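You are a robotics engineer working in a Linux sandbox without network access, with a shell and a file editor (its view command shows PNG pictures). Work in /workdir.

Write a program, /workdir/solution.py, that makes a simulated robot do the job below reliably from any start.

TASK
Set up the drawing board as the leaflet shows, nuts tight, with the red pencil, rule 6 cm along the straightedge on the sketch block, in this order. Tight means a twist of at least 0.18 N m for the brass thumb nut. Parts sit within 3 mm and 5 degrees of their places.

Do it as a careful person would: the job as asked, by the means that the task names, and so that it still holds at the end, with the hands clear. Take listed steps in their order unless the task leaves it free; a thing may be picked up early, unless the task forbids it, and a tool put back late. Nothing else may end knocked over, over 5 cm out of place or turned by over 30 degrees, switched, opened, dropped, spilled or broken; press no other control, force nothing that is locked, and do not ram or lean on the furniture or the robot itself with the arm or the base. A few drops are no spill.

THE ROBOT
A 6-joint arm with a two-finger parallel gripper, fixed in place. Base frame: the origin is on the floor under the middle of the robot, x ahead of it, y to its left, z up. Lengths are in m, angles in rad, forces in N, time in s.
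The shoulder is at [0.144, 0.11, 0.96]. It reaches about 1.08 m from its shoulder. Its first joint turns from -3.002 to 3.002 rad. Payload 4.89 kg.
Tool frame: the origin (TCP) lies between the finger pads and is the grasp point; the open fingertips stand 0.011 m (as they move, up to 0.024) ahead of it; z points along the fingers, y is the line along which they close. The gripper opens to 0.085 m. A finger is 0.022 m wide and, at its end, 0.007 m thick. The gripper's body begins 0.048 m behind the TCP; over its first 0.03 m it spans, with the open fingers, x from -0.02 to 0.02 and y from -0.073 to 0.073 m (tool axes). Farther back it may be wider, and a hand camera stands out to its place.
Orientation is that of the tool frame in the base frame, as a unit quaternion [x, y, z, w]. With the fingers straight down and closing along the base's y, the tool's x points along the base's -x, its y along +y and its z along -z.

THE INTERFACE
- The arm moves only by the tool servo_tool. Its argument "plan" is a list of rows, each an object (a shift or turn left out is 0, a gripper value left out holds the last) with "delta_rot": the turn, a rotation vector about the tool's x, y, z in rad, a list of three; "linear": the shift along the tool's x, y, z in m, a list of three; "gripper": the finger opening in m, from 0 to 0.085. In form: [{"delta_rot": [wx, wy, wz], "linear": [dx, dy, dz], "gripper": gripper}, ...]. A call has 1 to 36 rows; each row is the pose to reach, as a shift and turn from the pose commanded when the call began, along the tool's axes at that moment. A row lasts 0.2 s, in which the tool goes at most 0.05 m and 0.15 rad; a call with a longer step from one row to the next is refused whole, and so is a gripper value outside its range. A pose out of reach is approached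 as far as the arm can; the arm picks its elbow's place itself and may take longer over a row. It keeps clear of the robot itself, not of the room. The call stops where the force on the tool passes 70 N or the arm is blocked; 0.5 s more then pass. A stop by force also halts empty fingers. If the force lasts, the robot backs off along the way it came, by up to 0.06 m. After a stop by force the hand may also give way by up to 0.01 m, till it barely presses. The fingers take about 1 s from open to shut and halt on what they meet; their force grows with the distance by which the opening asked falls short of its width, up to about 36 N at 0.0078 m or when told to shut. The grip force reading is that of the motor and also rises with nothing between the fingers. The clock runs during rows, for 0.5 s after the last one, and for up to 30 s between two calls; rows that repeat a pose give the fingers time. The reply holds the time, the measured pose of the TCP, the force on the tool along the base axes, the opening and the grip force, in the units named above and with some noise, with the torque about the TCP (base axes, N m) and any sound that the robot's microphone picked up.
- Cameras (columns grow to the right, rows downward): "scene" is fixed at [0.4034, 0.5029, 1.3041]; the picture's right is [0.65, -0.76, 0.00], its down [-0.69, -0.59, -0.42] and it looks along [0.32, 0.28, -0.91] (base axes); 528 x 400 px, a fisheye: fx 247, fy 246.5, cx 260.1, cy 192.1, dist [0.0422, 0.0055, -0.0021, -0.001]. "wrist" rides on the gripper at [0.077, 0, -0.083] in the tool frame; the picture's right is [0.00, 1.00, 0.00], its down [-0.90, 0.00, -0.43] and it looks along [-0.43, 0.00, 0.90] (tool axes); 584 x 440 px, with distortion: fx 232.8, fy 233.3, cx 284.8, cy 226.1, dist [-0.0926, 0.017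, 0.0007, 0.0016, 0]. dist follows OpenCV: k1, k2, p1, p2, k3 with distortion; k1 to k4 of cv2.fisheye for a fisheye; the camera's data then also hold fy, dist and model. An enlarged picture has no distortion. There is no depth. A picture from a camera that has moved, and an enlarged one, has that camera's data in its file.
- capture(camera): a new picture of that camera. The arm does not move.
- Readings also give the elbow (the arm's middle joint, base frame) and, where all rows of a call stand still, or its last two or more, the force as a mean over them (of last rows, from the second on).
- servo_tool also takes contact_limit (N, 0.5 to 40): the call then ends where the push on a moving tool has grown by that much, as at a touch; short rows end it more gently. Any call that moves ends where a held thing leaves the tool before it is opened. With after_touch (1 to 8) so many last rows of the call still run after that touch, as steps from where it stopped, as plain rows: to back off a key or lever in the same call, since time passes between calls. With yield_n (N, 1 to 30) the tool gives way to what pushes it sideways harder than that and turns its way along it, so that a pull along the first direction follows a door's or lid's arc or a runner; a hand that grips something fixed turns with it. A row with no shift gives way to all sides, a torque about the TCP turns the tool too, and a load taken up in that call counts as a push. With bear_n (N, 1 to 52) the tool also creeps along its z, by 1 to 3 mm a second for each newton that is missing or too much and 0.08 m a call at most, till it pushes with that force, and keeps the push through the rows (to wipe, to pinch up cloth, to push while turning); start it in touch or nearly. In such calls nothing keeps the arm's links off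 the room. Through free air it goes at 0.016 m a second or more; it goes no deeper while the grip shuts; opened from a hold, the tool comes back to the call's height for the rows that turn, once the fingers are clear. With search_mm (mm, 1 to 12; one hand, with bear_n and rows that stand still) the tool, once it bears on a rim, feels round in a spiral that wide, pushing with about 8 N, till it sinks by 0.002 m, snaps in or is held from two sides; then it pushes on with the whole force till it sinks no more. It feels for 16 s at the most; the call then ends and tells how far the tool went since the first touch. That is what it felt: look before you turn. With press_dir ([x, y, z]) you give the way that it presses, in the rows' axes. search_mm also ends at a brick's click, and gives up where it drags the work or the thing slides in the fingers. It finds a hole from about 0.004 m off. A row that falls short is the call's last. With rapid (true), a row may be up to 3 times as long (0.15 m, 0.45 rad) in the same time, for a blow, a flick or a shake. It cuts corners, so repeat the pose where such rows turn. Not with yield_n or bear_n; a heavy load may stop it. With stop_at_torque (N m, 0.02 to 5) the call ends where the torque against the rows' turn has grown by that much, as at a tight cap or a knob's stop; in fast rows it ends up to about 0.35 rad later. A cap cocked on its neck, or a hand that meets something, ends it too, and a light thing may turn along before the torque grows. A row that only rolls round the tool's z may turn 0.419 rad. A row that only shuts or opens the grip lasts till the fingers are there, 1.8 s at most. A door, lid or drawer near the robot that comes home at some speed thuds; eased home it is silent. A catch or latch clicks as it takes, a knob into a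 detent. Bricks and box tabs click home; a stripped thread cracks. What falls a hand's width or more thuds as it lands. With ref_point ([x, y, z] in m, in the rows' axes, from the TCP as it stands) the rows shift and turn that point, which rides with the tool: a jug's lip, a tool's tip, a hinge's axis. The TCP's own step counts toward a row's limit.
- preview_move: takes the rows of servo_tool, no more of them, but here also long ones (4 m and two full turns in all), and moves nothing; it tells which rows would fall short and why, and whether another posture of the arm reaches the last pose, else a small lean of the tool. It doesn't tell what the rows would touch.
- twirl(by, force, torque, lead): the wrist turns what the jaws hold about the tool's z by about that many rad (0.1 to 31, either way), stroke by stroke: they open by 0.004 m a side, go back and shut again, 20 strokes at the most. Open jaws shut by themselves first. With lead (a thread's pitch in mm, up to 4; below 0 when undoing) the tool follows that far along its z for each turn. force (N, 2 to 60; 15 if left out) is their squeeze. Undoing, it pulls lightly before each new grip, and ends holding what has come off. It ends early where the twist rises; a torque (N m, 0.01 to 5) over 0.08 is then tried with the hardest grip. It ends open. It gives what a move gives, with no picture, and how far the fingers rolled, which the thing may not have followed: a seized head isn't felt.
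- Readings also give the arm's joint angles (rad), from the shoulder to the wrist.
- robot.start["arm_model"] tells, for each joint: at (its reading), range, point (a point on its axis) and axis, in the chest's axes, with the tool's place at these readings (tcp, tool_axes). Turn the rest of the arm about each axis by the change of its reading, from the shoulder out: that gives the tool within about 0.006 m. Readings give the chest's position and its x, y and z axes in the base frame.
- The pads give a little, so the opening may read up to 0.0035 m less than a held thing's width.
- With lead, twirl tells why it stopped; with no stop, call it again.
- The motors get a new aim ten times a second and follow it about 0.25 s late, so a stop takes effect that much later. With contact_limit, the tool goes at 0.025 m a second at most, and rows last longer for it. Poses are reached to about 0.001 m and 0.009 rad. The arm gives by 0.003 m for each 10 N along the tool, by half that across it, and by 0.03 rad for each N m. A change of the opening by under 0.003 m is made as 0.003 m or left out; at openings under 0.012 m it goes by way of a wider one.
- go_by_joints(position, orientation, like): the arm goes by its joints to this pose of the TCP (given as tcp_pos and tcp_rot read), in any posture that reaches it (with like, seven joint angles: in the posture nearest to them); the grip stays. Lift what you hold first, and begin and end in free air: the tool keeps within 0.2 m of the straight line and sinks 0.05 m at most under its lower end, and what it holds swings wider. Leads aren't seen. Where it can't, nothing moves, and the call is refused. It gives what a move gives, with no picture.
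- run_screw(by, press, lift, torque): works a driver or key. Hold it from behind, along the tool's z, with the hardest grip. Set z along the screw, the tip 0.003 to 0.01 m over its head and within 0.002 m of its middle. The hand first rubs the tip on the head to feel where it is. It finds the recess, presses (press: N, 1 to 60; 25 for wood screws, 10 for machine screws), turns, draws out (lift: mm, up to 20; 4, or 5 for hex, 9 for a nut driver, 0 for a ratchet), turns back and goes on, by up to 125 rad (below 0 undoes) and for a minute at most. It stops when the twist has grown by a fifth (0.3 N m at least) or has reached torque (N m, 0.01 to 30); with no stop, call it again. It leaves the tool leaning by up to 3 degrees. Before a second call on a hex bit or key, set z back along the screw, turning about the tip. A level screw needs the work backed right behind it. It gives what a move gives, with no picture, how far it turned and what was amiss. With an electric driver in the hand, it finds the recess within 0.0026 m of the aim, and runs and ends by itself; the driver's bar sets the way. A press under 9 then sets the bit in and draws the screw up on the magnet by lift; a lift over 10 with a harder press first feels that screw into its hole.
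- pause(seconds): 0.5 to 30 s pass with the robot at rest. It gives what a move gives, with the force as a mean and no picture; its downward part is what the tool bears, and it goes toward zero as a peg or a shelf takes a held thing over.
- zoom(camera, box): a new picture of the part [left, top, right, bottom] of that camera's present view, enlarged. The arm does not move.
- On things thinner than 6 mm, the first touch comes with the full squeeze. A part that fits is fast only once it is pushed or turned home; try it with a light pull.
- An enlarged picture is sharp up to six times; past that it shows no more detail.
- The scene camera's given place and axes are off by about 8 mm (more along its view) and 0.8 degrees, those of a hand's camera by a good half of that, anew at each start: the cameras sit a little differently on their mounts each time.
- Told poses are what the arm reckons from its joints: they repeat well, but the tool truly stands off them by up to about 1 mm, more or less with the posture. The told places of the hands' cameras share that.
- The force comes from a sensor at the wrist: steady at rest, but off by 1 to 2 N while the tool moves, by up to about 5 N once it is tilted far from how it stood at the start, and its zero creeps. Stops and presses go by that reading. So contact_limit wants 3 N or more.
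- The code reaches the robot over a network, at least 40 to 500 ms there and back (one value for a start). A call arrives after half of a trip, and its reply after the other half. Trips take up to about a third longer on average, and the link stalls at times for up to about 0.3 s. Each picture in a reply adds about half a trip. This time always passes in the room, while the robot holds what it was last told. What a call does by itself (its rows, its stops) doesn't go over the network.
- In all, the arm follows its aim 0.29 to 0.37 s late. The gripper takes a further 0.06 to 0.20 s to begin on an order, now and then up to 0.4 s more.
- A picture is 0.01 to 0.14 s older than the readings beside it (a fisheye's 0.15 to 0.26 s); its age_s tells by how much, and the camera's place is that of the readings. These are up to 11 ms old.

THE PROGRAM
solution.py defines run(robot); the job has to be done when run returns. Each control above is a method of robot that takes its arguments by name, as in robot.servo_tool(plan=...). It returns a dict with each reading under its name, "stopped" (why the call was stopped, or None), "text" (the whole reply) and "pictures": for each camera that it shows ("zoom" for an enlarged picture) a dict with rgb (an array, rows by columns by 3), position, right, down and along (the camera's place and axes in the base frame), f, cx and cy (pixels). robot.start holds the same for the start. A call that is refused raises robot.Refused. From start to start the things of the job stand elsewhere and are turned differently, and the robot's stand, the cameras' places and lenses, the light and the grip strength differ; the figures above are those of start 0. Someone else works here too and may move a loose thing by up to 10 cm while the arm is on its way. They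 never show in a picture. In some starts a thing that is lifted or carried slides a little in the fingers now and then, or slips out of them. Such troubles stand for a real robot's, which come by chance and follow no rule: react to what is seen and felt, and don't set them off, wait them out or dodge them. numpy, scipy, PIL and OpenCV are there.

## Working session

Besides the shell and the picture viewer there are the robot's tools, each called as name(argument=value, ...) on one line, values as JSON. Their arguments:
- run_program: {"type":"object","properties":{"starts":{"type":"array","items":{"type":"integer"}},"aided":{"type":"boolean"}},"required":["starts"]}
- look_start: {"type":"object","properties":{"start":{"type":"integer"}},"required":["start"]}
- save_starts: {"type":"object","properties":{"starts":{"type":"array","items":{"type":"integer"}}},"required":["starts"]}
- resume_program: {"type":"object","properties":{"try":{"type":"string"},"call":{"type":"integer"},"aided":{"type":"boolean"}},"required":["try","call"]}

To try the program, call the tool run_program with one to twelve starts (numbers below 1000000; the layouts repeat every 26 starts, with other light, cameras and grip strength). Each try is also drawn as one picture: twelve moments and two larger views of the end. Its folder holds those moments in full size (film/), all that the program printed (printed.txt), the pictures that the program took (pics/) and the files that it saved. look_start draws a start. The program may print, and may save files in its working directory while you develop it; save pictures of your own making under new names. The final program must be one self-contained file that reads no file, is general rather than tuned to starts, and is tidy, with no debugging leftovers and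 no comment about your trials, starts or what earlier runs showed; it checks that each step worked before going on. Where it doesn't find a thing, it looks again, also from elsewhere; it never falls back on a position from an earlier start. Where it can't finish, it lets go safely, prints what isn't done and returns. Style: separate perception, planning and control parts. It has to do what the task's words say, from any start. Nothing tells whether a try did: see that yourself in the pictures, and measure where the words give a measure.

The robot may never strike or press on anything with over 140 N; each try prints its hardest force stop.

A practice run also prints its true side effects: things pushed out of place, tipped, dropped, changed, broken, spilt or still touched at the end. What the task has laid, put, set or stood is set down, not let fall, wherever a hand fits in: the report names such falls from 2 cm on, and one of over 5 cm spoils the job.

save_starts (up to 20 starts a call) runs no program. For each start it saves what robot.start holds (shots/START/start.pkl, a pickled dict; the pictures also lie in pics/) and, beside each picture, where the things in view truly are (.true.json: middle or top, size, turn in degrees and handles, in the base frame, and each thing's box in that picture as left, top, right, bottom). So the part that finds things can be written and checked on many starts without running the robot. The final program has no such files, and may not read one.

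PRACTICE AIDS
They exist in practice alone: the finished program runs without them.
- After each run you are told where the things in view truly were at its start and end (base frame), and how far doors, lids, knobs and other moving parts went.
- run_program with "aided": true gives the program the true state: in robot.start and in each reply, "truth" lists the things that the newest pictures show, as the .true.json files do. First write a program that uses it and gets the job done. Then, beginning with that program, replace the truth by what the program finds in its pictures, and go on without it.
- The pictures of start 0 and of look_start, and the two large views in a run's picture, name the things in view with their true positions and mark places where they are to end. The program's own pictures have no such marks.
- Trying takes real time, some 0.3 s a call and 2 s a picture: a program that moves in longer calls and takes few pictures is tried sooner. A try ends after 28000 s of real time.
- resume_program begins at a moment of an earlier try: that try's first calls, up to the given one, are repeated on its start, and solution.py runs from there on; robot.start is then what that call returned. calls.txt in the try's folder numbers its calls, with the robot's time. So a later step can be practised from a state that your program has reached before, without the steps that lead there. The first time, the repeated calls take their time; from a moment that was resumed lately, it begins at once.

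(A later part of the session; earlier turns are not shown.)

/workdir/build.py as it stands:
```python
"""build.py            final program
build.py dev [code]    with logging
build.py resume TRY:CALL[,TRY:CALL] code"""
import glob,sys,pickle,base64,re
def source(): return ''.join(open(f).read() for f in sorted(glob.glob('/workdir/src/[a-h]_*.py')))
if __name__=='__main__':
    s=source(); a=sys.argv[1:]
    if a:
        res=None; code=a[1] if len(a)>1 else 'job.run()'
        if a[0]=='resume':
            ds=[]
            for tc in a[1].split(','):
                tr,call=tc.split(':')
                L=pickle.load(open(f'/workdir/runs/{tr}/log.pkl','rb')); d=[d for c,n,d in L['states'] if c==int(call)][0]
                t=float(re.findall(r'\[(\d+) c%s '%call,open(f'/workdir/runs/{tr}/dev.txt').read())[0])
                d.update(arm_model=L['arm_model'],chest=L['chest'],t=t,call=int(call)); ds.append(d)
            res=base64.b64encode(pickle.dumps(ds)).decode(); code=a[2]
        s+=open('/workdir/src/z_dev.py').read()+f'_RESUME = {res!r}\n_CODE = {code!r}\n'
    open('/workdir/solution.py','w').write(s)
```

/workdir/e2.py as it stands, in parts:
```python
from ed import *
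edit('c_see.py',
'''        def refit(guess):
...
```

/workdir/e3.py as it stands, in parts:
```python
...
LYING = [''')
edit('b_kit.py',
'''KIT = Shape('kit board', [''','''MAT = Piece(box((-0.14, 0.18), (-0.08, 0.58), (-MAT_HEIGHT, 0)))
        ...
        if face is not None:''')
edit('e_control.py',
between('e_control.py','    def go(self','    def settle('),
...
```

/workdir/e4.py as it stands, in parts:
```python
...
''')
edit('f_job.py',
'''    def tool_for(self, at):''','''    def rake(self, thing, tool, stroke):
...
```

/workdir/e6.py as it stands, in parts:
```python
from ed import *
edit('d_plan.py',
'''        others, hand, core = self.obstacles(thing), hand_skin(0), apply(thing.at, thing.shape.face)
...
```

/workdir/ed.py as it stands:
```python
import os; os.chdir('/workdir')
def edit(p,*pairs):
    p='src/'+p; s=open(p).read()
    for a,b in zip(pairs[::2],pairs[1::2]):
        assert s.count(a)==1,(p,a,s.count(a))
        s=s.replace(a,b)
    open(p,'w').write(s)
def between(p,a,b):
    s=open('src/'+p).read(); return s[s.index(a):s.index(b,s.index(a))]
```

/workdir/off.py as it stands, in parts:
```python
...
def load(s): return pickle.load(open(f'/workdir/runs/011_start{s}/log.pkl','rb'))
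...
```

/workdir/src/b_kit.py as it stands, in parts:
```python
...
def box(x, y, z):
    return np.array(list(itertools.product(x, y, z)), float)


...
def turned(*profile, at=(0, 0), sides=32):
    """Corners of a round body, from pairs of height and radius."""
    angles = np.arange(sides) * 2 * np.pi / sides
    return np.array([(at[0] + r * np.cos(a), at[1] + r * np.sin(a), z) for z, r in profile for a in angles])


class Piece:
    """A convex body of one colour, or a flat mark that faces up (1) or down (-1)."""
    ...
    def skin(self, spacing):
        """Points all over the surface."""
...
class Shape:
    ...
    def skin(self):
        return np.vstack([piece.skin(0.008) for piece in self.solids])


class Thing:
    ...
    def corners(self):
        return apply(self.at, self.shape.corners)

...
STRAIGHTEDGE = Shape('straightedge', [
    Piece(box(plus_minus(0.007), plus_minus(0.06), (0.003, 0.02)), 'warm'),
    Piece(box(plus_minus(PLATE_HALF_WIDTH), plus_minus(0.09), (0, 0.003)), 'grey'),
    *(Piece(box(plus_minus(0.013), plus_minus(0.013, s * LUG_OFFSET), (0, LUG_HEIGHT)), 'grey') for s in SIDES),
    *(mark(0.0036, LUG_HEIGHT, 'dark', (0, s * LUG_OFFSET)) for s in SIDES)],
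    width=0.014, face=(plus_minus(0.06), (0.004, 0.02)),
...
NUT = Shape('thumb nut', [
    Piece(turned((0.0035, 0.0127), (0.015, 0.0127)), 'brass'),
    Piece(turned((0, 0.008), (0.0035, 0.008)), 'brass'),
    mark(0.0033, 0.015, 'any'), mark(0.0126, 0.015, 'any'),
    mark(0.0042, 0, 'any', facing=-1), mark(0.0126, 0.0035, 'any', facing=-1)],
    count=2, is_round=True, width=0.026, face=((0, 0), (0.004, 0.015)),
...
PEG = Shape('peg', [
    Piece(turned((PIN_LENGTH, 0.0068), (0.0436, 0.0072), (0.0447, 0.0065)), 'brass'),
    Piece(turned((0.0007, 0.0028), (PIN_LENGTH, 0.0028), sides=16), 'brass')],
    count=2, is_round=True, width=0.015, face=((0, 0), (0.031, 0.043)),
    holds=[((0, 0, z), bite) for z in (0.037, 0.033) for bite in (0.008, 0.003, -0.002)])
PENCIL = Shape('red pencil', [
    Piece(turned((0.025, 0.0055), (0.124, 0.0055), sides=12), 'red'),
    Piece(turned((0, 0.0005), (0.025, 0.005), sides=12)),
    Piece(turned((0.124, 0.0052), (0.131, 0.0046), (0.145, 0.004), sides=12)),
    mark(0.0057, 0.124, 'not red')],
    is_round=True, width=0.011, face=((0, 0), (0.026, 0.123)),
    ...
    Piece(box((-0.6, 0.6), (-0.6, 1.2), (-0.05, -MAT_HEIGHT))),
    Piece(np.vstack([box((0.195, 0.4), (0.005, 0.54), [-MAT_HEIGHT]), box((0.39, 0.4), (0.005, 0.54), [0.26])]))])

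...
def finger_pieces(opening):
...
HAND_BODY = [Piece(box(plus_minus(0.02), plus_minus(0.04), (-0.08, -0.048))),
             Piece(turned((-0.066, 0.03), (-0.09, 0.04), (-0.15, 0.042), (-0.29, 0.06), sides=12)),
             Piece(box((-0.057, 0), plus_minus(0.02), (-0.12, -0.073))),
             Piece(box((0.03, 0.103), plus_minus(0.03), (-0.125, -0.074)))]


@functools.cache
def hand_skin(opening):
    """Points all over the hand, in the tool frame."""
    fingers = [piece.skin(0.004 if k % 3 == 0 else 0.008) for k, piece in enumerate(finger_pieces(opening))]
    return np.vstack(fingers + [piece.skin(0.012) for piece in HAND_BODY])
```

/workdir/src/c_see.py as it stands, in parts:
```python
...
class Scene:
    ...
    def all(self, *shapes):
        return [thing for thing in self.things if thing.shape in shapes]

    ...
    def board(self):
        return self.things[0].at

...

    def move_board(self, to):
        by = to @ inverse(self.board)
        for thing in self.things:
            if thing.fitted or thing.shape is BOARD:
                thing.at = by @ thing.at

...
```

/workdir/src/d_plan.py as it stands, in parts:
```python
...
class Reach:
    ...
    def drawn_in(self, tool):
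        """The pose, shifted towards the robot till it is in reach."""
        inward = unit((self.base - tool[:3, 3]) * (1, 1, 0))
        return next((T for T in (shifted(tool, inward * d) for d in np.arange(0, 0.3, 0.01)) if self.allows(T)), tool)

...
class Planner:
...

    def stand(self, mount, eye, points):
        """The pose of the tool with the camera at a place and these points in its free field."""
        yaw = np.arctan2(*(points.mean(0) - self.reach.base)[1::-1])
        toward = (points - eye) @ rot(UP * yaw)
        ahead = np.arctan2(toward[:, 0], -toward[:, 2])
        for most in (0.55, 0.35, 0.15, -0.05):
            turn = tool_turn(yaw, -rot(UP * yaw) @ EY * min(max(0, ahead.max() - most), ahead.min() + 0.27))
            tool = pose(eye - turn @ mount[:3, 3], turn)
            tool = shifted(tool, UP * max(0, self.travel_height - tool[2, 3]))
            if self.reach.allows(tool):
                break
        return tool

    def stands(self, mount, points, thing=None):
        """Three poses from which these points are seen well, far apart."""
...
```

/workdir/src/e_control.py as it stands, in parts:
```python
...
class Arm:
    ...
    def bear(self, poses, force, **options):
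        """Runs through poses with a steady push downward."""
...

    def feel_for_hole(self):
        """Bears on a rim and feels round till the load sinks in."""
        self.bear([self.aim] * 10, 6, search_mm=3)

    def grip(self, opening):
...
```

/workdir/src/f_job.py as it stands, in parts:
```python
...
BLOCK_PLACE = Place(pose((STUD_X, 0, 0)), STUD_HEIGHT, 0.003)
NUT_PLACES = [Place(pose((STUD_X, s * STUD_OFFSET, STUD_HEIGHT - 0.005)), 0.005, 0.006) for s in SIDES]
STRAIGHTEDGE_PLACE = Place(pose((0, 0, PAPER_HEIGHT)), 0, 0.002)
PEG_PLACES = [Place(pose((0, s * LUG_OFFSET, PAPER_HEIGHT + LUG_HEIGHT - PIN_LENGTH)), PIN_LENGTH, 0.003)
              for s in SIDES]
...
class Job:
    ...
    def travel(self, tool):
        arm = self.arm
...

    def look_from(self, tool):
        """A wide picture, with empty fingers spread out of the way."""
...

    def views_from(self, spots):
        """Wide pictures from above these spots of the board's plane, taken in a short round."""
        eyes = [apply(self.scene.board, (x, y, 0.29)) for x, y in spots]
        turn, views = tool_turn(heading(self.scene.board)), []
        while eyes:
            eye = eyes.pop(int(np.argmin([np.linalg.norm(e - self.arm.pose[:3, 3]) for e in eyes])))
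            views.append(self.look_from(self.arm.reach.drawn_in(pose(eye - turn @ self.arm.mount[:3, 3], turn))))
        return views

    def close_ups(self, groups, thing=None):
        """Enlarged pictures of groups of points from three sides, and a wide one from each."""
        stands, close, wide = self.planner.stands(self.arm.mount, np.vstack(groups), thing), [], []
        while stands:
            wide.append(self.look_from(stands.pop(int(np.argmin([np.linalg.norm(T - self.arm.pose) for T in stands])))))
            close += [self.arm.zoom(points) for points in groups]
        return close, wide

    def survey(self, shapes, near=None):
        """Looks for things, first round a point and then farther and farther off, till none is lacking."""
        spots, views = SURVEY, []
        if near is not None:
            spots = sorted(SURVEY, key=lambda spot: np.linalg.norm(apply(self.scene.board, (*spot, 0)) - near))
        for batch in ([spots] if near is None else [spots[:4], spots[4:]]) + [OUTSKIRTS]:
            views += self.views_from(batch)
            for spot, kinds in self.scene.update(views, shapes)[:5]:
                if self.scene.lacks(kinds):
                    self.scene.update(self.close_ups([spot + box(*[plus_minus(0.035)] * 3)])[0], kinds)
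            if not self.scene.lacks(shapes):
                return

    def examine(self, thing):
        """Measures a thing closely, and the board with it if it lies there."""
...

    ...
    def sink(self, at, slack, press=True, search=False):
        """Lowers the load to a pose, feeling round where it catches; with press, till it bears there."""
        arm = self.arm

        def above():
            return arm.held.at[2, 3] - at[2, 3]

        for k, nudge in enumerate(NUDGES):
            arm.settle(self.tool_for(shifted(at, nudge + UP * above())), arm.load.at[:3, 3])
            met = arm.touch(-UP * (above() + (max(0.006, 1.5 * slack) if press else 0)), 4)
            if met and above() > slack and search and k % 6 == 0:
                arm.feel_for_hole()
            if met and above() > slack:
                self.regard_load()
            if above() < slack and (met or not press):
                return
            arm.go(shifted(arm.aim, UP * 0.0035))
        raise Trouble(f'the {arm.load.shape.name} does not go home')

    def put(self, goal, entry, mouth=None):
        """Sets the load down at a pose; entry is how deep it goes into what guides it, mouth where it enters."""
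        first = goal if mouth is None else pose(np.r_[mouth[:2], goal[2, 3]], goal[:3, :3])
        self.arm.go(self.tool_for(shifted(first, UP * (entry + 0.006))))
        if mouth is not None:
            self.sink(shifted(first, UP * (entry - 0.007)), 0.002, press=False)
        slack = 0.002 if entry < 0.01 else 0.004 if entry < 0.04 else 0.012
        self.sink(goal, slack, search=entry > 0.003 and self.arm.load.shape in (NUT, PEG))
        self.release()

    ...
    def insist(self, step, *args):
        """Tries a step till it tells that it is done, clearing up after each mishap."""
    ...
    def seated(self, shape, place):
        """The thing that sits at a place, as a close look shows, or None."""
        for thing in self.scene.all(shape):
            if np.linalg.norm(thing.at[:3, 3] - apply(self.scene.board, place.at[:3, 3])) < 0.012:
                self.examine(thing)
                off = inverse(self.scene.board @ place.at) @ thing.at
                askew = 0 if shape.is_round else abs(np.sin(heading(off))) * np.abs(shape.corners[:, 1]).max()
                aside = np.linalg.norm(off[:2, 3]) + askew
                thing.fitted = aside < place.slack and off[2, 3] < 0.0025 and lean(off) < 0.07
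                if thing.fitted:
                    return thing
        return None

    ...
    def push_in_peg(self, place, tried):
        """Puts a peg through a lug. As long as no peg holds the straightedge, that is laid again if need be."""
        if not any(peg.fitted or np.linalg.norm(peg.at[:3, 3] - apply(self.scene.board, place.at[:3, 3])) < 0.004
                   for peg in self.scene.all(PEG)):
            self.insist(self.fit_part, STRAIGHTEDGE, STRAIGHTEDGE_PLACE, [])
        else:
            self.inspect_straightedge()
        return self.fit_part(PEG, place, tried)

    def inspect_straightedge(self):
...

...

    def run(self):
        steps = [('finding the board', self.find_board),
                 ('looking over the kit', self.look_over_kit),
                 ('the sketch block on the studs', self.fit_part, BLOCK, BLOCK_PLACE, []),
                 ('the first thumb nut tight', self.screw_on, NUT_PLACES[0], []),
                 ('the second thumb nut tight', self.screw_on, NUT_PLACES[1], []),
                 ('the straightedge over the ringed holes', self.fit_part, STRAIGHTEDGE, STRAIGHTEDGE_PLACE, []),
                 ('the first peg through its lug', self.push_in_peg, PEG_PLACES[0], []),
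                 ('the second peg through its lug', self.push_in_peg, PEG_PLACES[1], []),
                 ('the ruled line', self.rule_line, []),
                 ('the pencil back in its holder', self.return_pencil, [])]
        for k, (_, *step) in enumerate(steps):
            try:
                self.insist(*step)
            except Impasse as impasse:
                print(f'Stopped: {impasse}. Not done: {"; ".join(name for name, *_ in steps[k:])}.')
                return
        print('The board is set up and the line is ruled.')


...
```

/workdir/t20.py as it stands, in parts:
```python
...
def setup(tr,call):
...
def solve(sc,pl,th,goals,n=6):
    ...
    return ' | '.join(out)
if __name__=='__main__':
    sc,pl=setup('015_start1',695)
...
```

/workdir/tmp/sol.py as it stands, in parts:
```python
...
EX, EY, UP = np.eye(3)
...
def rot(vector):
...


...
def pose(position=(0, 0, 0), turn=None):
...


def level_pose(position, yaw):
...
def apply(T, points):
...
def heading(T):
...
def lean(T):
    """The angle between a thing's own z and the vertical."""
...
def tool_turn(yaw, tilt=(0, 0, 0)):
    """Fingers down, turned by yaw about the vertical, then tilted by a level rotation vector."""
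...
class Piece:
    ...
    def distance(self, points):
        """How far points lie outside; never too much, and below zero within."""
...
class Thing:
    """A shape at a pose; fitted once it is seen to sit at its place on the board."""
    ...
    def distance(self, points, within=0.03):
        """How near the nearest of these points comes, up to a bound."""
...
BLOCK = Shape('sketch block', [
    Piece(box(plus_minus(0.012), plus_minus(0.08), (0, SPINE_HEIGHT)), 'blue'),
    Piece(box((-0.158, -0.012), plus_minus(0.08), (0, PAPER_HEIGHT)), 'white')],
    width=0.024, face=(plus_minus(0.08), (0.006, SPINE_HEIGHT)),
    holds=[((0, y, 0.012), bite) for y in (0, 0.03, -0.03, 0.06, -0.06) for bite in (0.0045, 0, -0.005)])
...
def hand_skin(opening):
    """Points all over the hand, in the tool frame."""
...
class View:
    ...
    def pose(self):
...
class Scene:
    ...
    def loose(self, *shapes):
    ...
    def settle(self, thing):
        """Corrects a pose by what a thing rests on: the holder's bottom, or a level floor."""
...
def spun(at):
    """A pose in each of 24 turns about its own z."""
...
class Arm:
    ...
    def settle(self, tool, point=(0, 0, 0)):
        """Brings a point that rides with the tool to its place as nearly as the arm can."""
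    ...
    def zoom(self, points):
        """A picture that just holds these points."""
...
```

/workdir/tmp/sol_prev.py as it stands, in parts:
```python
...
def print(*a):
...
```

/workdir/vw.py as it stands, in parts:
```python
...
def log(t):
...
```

View /workdir/tmp/v.png

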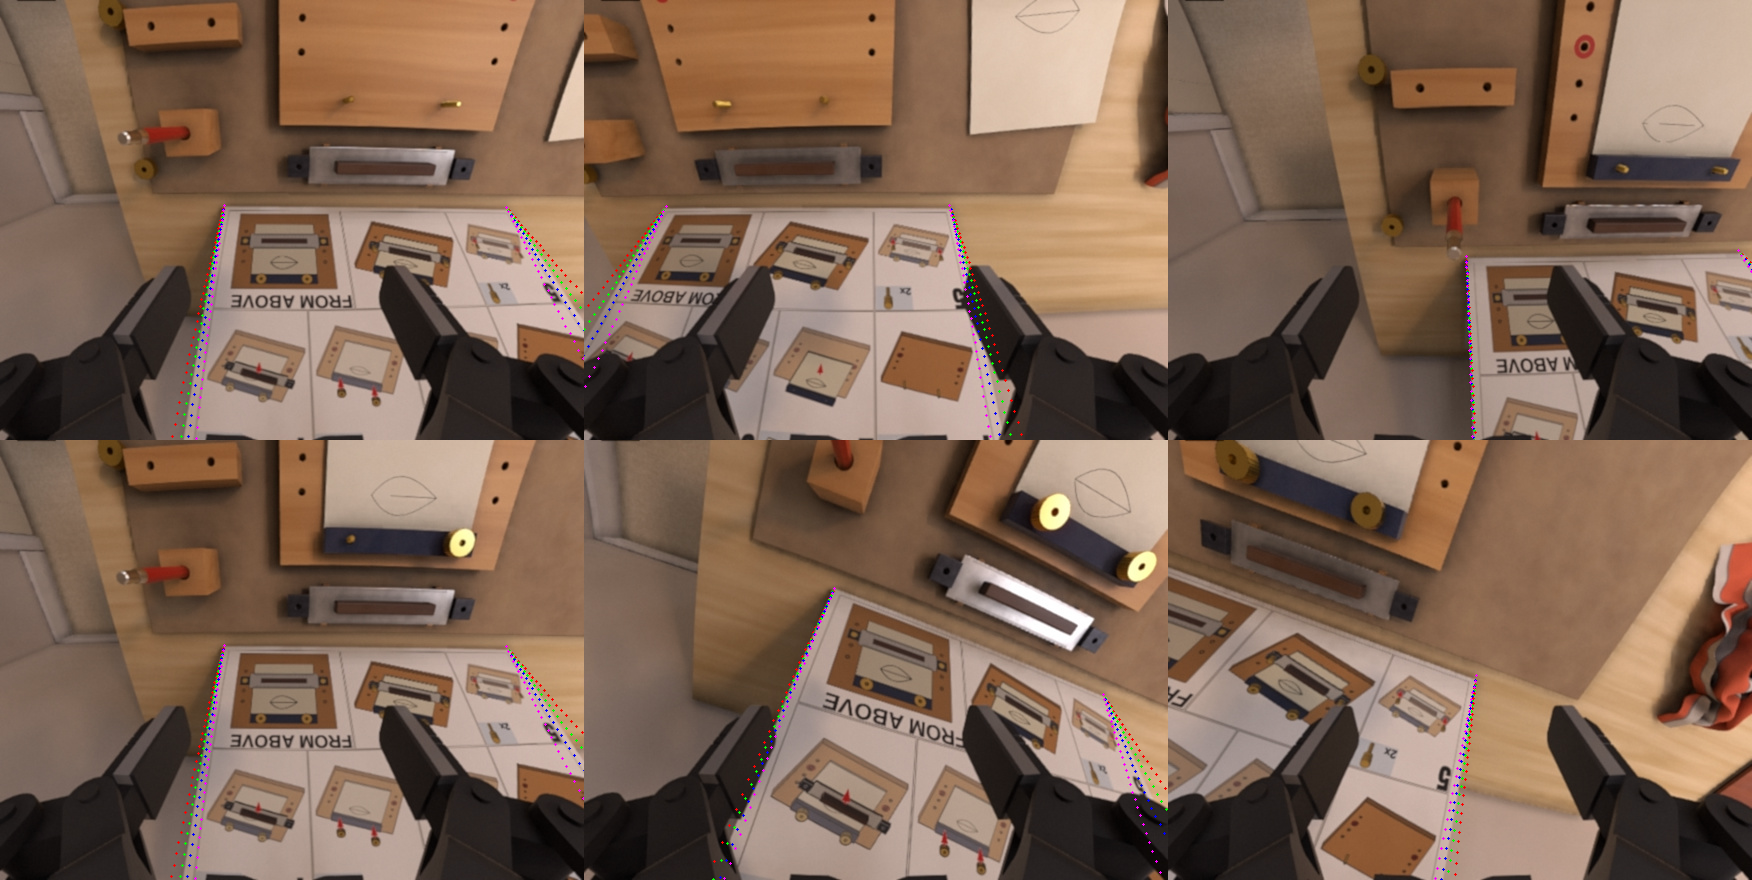

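```bash
cd /workdir && cat > solution.py <<'E'
import numpy as np
def run(robot):
    def show(tag,o): print(tag,'t',o['time'],o['tcp_pos'],'F',o.get('mean force',o['wrist_force']),'M',o['ft_torque'],(o['stopped'] or '')[:200])
    show('base',robot.pause(seconds=0.5))
    o=robot.servo_tool(plan=[dict(linear=[0,0,0])]*10,bear_n=3,search_mm=3); show('search',o)
    show('after',robot.pause(seconds=0.5))
    o=robot.servo_tool(plan=[dict(linear=[0,0,0.001*k]) for k in range(1,33)],contact_limit=4); show('touch',o)
    robot.capture(camera='wrist')
E
```

```text
(no output)
```

resume_program(try="028_start39", call=526)

```text
start 39: the program ran to its end; ended at 990 s after 5 calls; force stops 0; side effects: none; picture: runs/030_start39/film.png
truly, at the start (base frame, m): sketch block middle [0.73, 0.495, 0.747], turned -90.0 degrees; steel straightedge middle [0.872, 0.24, 0.757], turned -90.0 degrees; brass peg middle [0.624, 0.085, 0.761], turned 106.0 degrees; brass peg middle [0.924, -0.007, 0.752], turned 70.0 degrees; brass thumb nut middle [0.686, -0.045, 0.746], turned -121.0 degrees; brass thumb nut middle [0.788, 0.055, 0.746], turned -42.0 degrees; red pencil middle [0.828, 0.02, 0.815], turned -90.0 degrees; beech drawing board middle [0.715, 0.24, 0.762], turned -90.0 degrees; ruling kit board middle [0.75, 0.27, 0.762], turned -90.0 degrees
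truly, at the end (base frame, m): sketch block middle [0.725, 0.24, 0.767], turned -90.0 degrees; steel straightedge middle [0.695, 0.241, 0.774], turned -90.0 degrees; brass peg middle [0.696, 0.343, 0.772], turned 120.0 degrees; brass peg middle [0.694, 0.137, 0.772], turned 53.0 degrees; brass thumb nut middle [0.798, 0.184, 0.782], turned -145.0 degrees; brass thumb nut middle [0.799, 0.294, 0.782], turned -52.0 degrees; red pencil middle [0.83, 0.02, 0.815], turned -105.0 degrees; ruling kit board middle [0.75, 0.27, 0.762], turned -90.0 degrees; beech drawing board middle [0.714, 0.24, 0.762], turned -91.0 degrees; drawing board leaflet middle [1.028, 0.27, 0.863], turned -90.0 degrees
base t 979.7 [0.8299, 0.0199, 0.8765] F [0.41, -0.93, 0.25] M [0.09, 0.05, 0.01] 
search t 986.7 [0.83, 0.0201, 0.8513] F [0.5, -0.84, 0.56] M [0.1, 0.07, 0.0] stopped in row 10: it sank and bears again, or is held from two sides; the commanded pose is now the measured one
after t 987.9 [0.8301, 0.0201, 0.8513] F [0.44, -0.85, 0.08] M [0.15, 0.08, 0.01] 
touch t 989.4 [0.83, 0.0201, 0.8513] F [0.6, -1.2, 0.4] M [0.14, 0.07, 0.0] stopped in row 4: the force on the tool changed by as much as was asked; the commanded pose now lies on the row's line, as far along as the tool got
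```

```bash
cd /workdir && python3 - <<'E'
from ed import *
edit('b_kit.py',
"box((0.39, 0.4), (0.005, 0.54), [0.26])","box((0.325, 0.4), (0.005, 0.54), [0.26])",
"""             Piece(turned((-0.066, 0.03), (-0.09, 0.04), (-0.15, 0.042), (-0.29, 0.06), sides=12)),
""","""             Piece(turned((-0.066, 0.03), (-0.09, 0.04), (-0.15, 0.042), sides=12)),
""",
"""(-0.125, -0.074)))]
""","""(-0.125, -0.074)))]
WRIST = Piece(turned((-0.15, 0.042), (-0.29, 0.06), sides=12))
""",
'''    """Points all over the hand, in the tool frame."""
    fingers = [piece.skin(0.004 if k % 3 == 0 else 0.008) for k, piece in enumerate(finger_pieces(opening))]
    return np.vstack(fingers + [piece.skin(0.012) for piece in HAND_BODY])
''','''    """Points all over the hand, in the tool frame, too dense for a pencil to pass between them."""
    fingers = [piece.skin(0.004 if k % 3 == 0 else 0.006) for k, piece in enumerate(finger_pieces(opening))]
    return np.vstack([*fingers, *(piece.skin(0.006) for piece in HAND_BODY), WRIST.skin(0.012)])
''')
edit('e_control.py',
'''    def feel_for_hole(self):
        """Bears on a rim and feels round till the load sinks in."""
        self.bear([self.aim] * 10, 6, search_mm=3)
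''','''    def feel_for_hole(self):
        """Bears on a rim and feels round till the load sinks in; gently with a pencil, for its lead's sake."""
        self.bear([self.aim] * 10, 3 if self.load.shape is PENCIL else 6, search_mm=3)
''')
edit('c_see.py',
'''    def move_board(self, to):
''','''    def off_place(self, thing, at):
        """How far a thing's middle lies from where it would be at a pose on the board."""
        return thing.middle - apply(self.board @ at, thing.shape.middle)

    def move_board(self, to):
''')
edit('f_job.py',
"if met and above() > slack and search and k % 6 == 0:","if met and slack < above() < 0.03 and search and k % 6 == 0:",
"search=entry > 0.003 and self.arm.load.shape in (NUT, PEG))","search=entry > 0.003 and self.arm.load.shape.is_round)",
between('f_job.py',"            if np.linalg.norm(thing.at[:3, 3] - apply(self.scene.board, place.at[:3, 3])) < 0.012:","                if thing.fitted:"),
'''            if np.linalg.norm(self.scene.off_place(thing, place.at)) < 0.012:
                self.examine(thing)
                off, yaw = self.scene.off_place(thing, place.at), heading(thing.at) - heading(self.scene.board)
                askew = 0 if shape.is_round else abs(np.sin(yaw)) * np.abs(shape.corners[:, 1]).max()
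                upright = lean(thing.at) < (0.2 if shape is PEG else 0.07)
                thing.fitted = np.linalg.norm(off[:2]) + askew < place.slack and off[2] < 0.0025 and upright
''',
'''        if not any(peg.fitted or np.linalg.norm(peg.at[:3, 3] - apply(self.scene.board, place.at[:3, 3])) < 0.004
                   for peg in self.scene.all(PEG)):
            self.insist(self.fit_part, STRAIGHTEDGE, STRAIGHTEDGE_PLACE, [])
        else:
            self.inspect_straightedge()
''','''        if any(peg.fitted or np.linalg.norm(self.scene.off_place(peg, place.at)) < 0.004 for peg in self.scene.all(PEG)):
            self.inspect_straightedge()
        else:
            self.insist(self.fit_part, STRAIGHTEDGE, STRAIGHTEDGE_PLACE, [])
''',
between('f_job.py',"    def views_from(self, spots):","    def close_ups("),
'''    def views_from(self, spots):
        """Wide pictures from above these spots of the board's plane, taken in a short round."""
        return self.look_round([self.planner.overhead(self.arm.mount, spot) for spot in spots])

    def look_round(self, stands):
        return [self.look_from(tool) for tool in nearest_first(stands, self.arm)]

''')
E
grep -n "views_from\|def close_ups" -A0 src/*.py
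```

```text
src/f_job.py:89:    def views_from(self, spots):
--
src/f_job.py:96:    def close_ups(self, groups, thing=None):
--
src/f_job.py:110:            views += self.views_from(batch)
--
src/f_job.py:129:        for view in self.views_from([(-0.05, 0)]):
```

```bash
cd /workdir && python3 - <<'E'
from ed import *
edit('f_job.py',
between('f_job.py',"    def views_from(self, spots):","    def survey("),
'''    def tour(self, stands):
        """Wide pictures from these poses, always from the nearest one next."""
        while stands:
            yield self.look_from(stands.pop(int(np.argmin([np.linalg.norm(T - self.arm.pose) for T in stands]))))

    def views_from(self, spots):
        """Wide pictures from above these spots of the board's plane."""
        return list(self.tour([self.planner.overhead(self.arm.mount, spot) for spot in spots]))

    def close_ups(self, groups, thing=None):
        """Enlarged pictures of groups of points from three sides, and a wide one from each."""
        close, wide = [], []
        for view in self.tour(self.planner.stands(self.arm.mount, np.vstack(groups), thing)):
            wide.append(view)
            close += [self.arm.zoom(points) for points in groups]
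        return close, wide

''',
'''    def run(self):
        steps''','''    def stand_clear(self):
        self.travel(self.planner.overhead(self.arm.mount, (-0.02, -0.05)))
        return True

    def run(self):
        steps''',
"""self.return_pencil, [])]
""","""self.return_pencil, []),
                 ('the hand clear', self.stand_clear)]
""")
edit('d_plan.py',
'''    def stand(self, mount, eye, points):
''','''    def overhead(self, mount, spot):
        """The pose of the tool with the camera high above a spot of the board's plane."""
        turn = tool_turn(heading(self.scene.board))
        return self.reach.drawn_in(pose(apply(self.scene.board, (*spot, 0.29)) - turn @ mount[:3, 3], turn))

    def stand(self, mount, eye, points):
''')
E
awk 'length>120' src/[a-f]_*.py; cat off.py | head -20
cat > t44.py <<'E'
from t20 import *
for name,pts in (('all',hand_skin(0.034)),('::2',hand_skin(0.034)[::2]),('::3',hand_skin(0.034)[::3])):
    worst=0
    for x in np.arange(0.035,0.1,0.002):
        for y in np.arange(-0.026,0.026,0.002):
            for top in (-0.08,-0.1):
                t=Thing(PENCIL,pose((x,y,top+0.145),rot(EX*np.pi))); worst=max(worst,t.distance(pts))
    print(name,len(pts),worst)
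sc,pl=setup('028_start40',100)
E
python3 t44.py
```

```text
        if any(peg.fitted or np.linalg.norm(self.scene.off_place(peg, place.at)) < 0.004 for peg in self.scene.all(PEG)):
import pickle,time,sys
from build import source
import os
open(f'/workdir/tmp/sol{os.getpid()}.tmp','w').write(source()); os.replace(f'/workdir/tmp/sol{os.getpid()}.tmp','/workdir/tmp/sol.py')
sys.path.insert(0,'/workdir/tmp')
from sol import *
import sol
from showlog import sheet
np.set_printoptions(precision=4,suppress=True,linewidth=160)
def load(s): return pickle.load(open(f'/workdir/runs/011_start{s}/log.pkl','rb'))
def V(l,eye):
    T=l['T'] if 'T' in l else pose(l['p'],l['R'])
    return View(l['pic'],eye,T,l['w'])
def tr(l,name): return [t for t in l['truth'] if t['name']==name]
def setup(L):
    eye=Eye(); vs=[V(l,eye) for l in L if l['tag']=='cal']; B,sc=calibrate(eye,vs); B=level_pose(B[:3,3],wrap(2*heading(B))/2); balance(eye,vs,B)
    return eye,B
def draw(v,items,hand=False,crop=None,scale=1):
    im=cv2.resize(v.rgb,None,fx=scale,fy=scale,interpolation=cv2.INTER_CUBIC) if scale!=1 else v.rgb.copy()
    im=np.clip(im*1.3,0,255).astype(np.uint8)
all 4272 0.0013185622500000351
::2 2136 0.003975149624999985
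::3 1424 0.0063137939999999716
```

```bash
cd /workdir && python3 - <<'E'
from ed import *
edit('f_job.py',
'''        if any(peg.fitted or np.linalg.norm(self.scene.off_place(peg, place.at)) < 0.004 for peg in self.scene.all(PEG)):
''','''        pegs = self.scene.all(PEG)
        if any(peg.fitted or np.linalg.norm(self.scene.off_place(peg, place.at)) < 0.004 for peg in pegs):
''')
E
nproc; cat > t45.py <<'E'
from t20 import *
import glob
from multiprocessing import Pool
def one(tr):
    L=log(tr); c=L['states'][0][0]; sc,pl=setup(tr,c); out=[tr]
    for shape,places in ((BLOCK,[BLOCK_PLACE]),(NUT,NUT_PLACES),(STRAIGHTEDGE,[STRAIGHTEDGE_PLACE]),(PEG,PEG_PLACES)):
        for place,th in zip(places,sc.loose(shape)):
            sc.settle(th); goal=sc.board@place.at
            if shape is STRAIGHTEDGE and th.at[:3,0]@goal[:3,0]<0: goal=goal@level_pose((0,0,0),np.pi)
            out.append(shape.name[-3:]+' '+solve(sc,pl,th,spun(goal) if shape.is_round else [goal]).replace(' GOAL','')); th.at=goal; th.fitted=True
    return '; '.join(out)
if __name__=='__main__':
    trs=[d[5:] for p in sys.argv[1:] for d in sorted(glob.glob(f'runs/{p}*'))]
    with Pool(4) as P:
        for r in P.imap(one,trs): print(r,flush=True)
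E
OMP_NUM_THREADS=1 timeout 560 python3 t45.py 028 023 022
```

```text
2
028_start39; ock 0>0 u168 1s; nut 11>23 u11 12s; nut 0>0 u12 0s; dge 0>0 u294 1s; peg 3>0 u13 1s; peg 5>0 u13 0s
028_start40; ock 30>30 u100 1s; nut 15>22 u12 4s; nut 21>22 u11 1s; dge 0>0 u294 1s; peg 0>0 u13 1s; peg 0>0 u13 0s
028_start41; ock 0>0 u168 1s; nut 0>0 u12 3s; nut 0>0 u12 2s; dge 0>0 u294 1s; peg 2>0 u13 1s; peg 5>0 u13 0s
028_start42; ock 0>0 u168 1s; nut 0>0 u11 1s; nut 10>0 u12 0s; dge 0>0 u294 1s; peg 0>0 u13 1s; peg 0>0 u13 0s
028_start43; ock 7>7 u179 0s; nut 0>0 u12 0s; nut 7>7 u11 8s; dge 0>0 u294 0s; peg 0>0 u13 0s; peg 3>0 u13 0s
028_start44; ock 0>0 u168 0s; nut 0>0 u11 1s; nut 0>0 u11 1s; dge 0>0 u294 0s; peg 4>0 u13 0s; peg 0>0 u13 0s
028_start61; ock 53>53 u93 rest l0 1s | 7>7 u179 0s; nut 0>0 u11 0s; nut 0>0 u11 0s; dge 0>0 u294 0s; peg 2>0 u13 0s; peg 0>0 u13 0s
028_start62; ock 0>0 u168 0s; nut 0>0 u12 1s; nut 0>0 u11 3s; dge 0>0 u294 0s; peg 0>0 u13 0s; peg 4>0 u13 0s
028_start63; ock 0>0 u168 0s; nut 0>0 u11 0s; nut 0>0 u11 0s; dge 0>0 u294 0s; peg 3>0 u13 0s; peg 5>0 u13 0s
028_start64; ock 0>0 u168 0s; nut 12>22 u11 10s; nut 14>0 u12 3s; dge 0>0 u294 0s; peg 3>0 u13 0s; peg 0>0 u13 0s
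028_start78; ock 7>7 u179 0s; nut 56>0 u8 5s; nut 0>0 u12 0s; dge 0>0 u294 0s; peg 0>0 u13 0s; peg 0>0 u13 0s
028_start79; ock 0>0 u168 0s; nut 0>0 u12 2s; nut 0>0 u12 0s; dge 0>0 u294 0s; peg 3>0 u13 0s; peg 3>0 u13 0s
023_start53; ock 0>0 u168 0s; nut 12>0 u11 3s; nut 0>0 u12 0s; dge 0>0 u294 0s; peg 3>0 u13 0s; peg 5>0 u13 0s
023_start54; ock 0>0 u168 0s; nut 10>0 u11 0s; nut 7>7 u11 8s; dge 0>0 u294 0s; peg 4>0 u13 0s; peg 14>0 u13 0s
023_start55; ock 45>45 u64 0s; nut 54>0 u8 6s; nut 11>0 u8 4s; dge 0>0 u294 0s; peg 0>0 u13 0s; peg 0>0 u13 0s
023_start56; ock 7>7 u179 0s; nut 0>0 u11 0s; nut 0>0 u11 0s; dge 0>0 u294 0s; peg 4>0 u13 1s; peg 0>0 u13 0s
023_start57; ock 0>0 u168 0s; nut 7>8 u12 4s; nut 0>0 u12 0s; dge 0>0 u294 0s; peg 0>0 u13 0s; peg 0>0 u13 0s
023_start58; ock 7>7 u179 0s; nut 0>0 u11 1s; nut 19>38 u8 35s; dge 0>0 u294 0s; peg 3>0 u13 0s; peg 0>0 u13 0s
023_start59; ock 0>0 u168 0s; nut 48>0 u11 2s; nut 4>7 u11 11s; dge 0>0 u294 0s; peg 0>0 u13 0s; peg 16>15 u13 27s
023_start60; ock 0>0 u168 0s; nut 0>0 u11 0s; nut 0>0 u11 0s; dge 0>0 u294 0s; peg 15>15 u13 16s; peg 0>0 u13 0s
022_start13; ock 0>0 u168 0s; nut 0>0 u11 1s; nut 0>0 u11 0s; dge 0>0 u294 0s; peg 0>0 u13 0s; peg 0>0 u13 0s
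022_start14; ock 30>30 u100 0s; nut rake [15. 16.] 46s | 49>0 u12 rest l90 46s | 45>45 u12 0s; nut 15>30 u12 4s; dge 0>0 u294 0s; peg 0>0 u13 0s; peg 0>0 u13 0s
022_start15; ock 0>0 u168 0s; nut 0>0 u12 2s; nut 0>0 u12 3s; dge 0>0 u294 0s; peg 0>0 u13 0s; peg 0>0 u13 0s
022_start16; ock 0>0 u168 0s; nut 0>0 u11 0s; nut 0>0 u11 0s; dge 0>0 u294 0s; peg 0>0 u13 0s; peg 0>0 u13 0s
022_start17; ock 8>7 u179 0s; nut 0>0 u11 0s; nut 15>15 u11 8s; dge 0>0 u294 0s; peg 0>0 u13 0s; peg 0>0 u13 0s
022_start18; ock 0>0 u168 0s; nut 0>0 u11 1s; nut 0>0 u11 1s; dge 0>0 u294 0s; peg 4>0 u13 0s; peg 0>0 u13 0s
022_start26; ock 8>7 u179 0s; nut 0>0 u11 0s; nut 53>0 u11 2s; dge 0>0 u294 0s; peg 5>0 u13 0s; peg 5>0 u13 0s
```

```bash
cd /workdir && python3 build.py dev && python3 -c "import solution"
```

```text
(no output)
```

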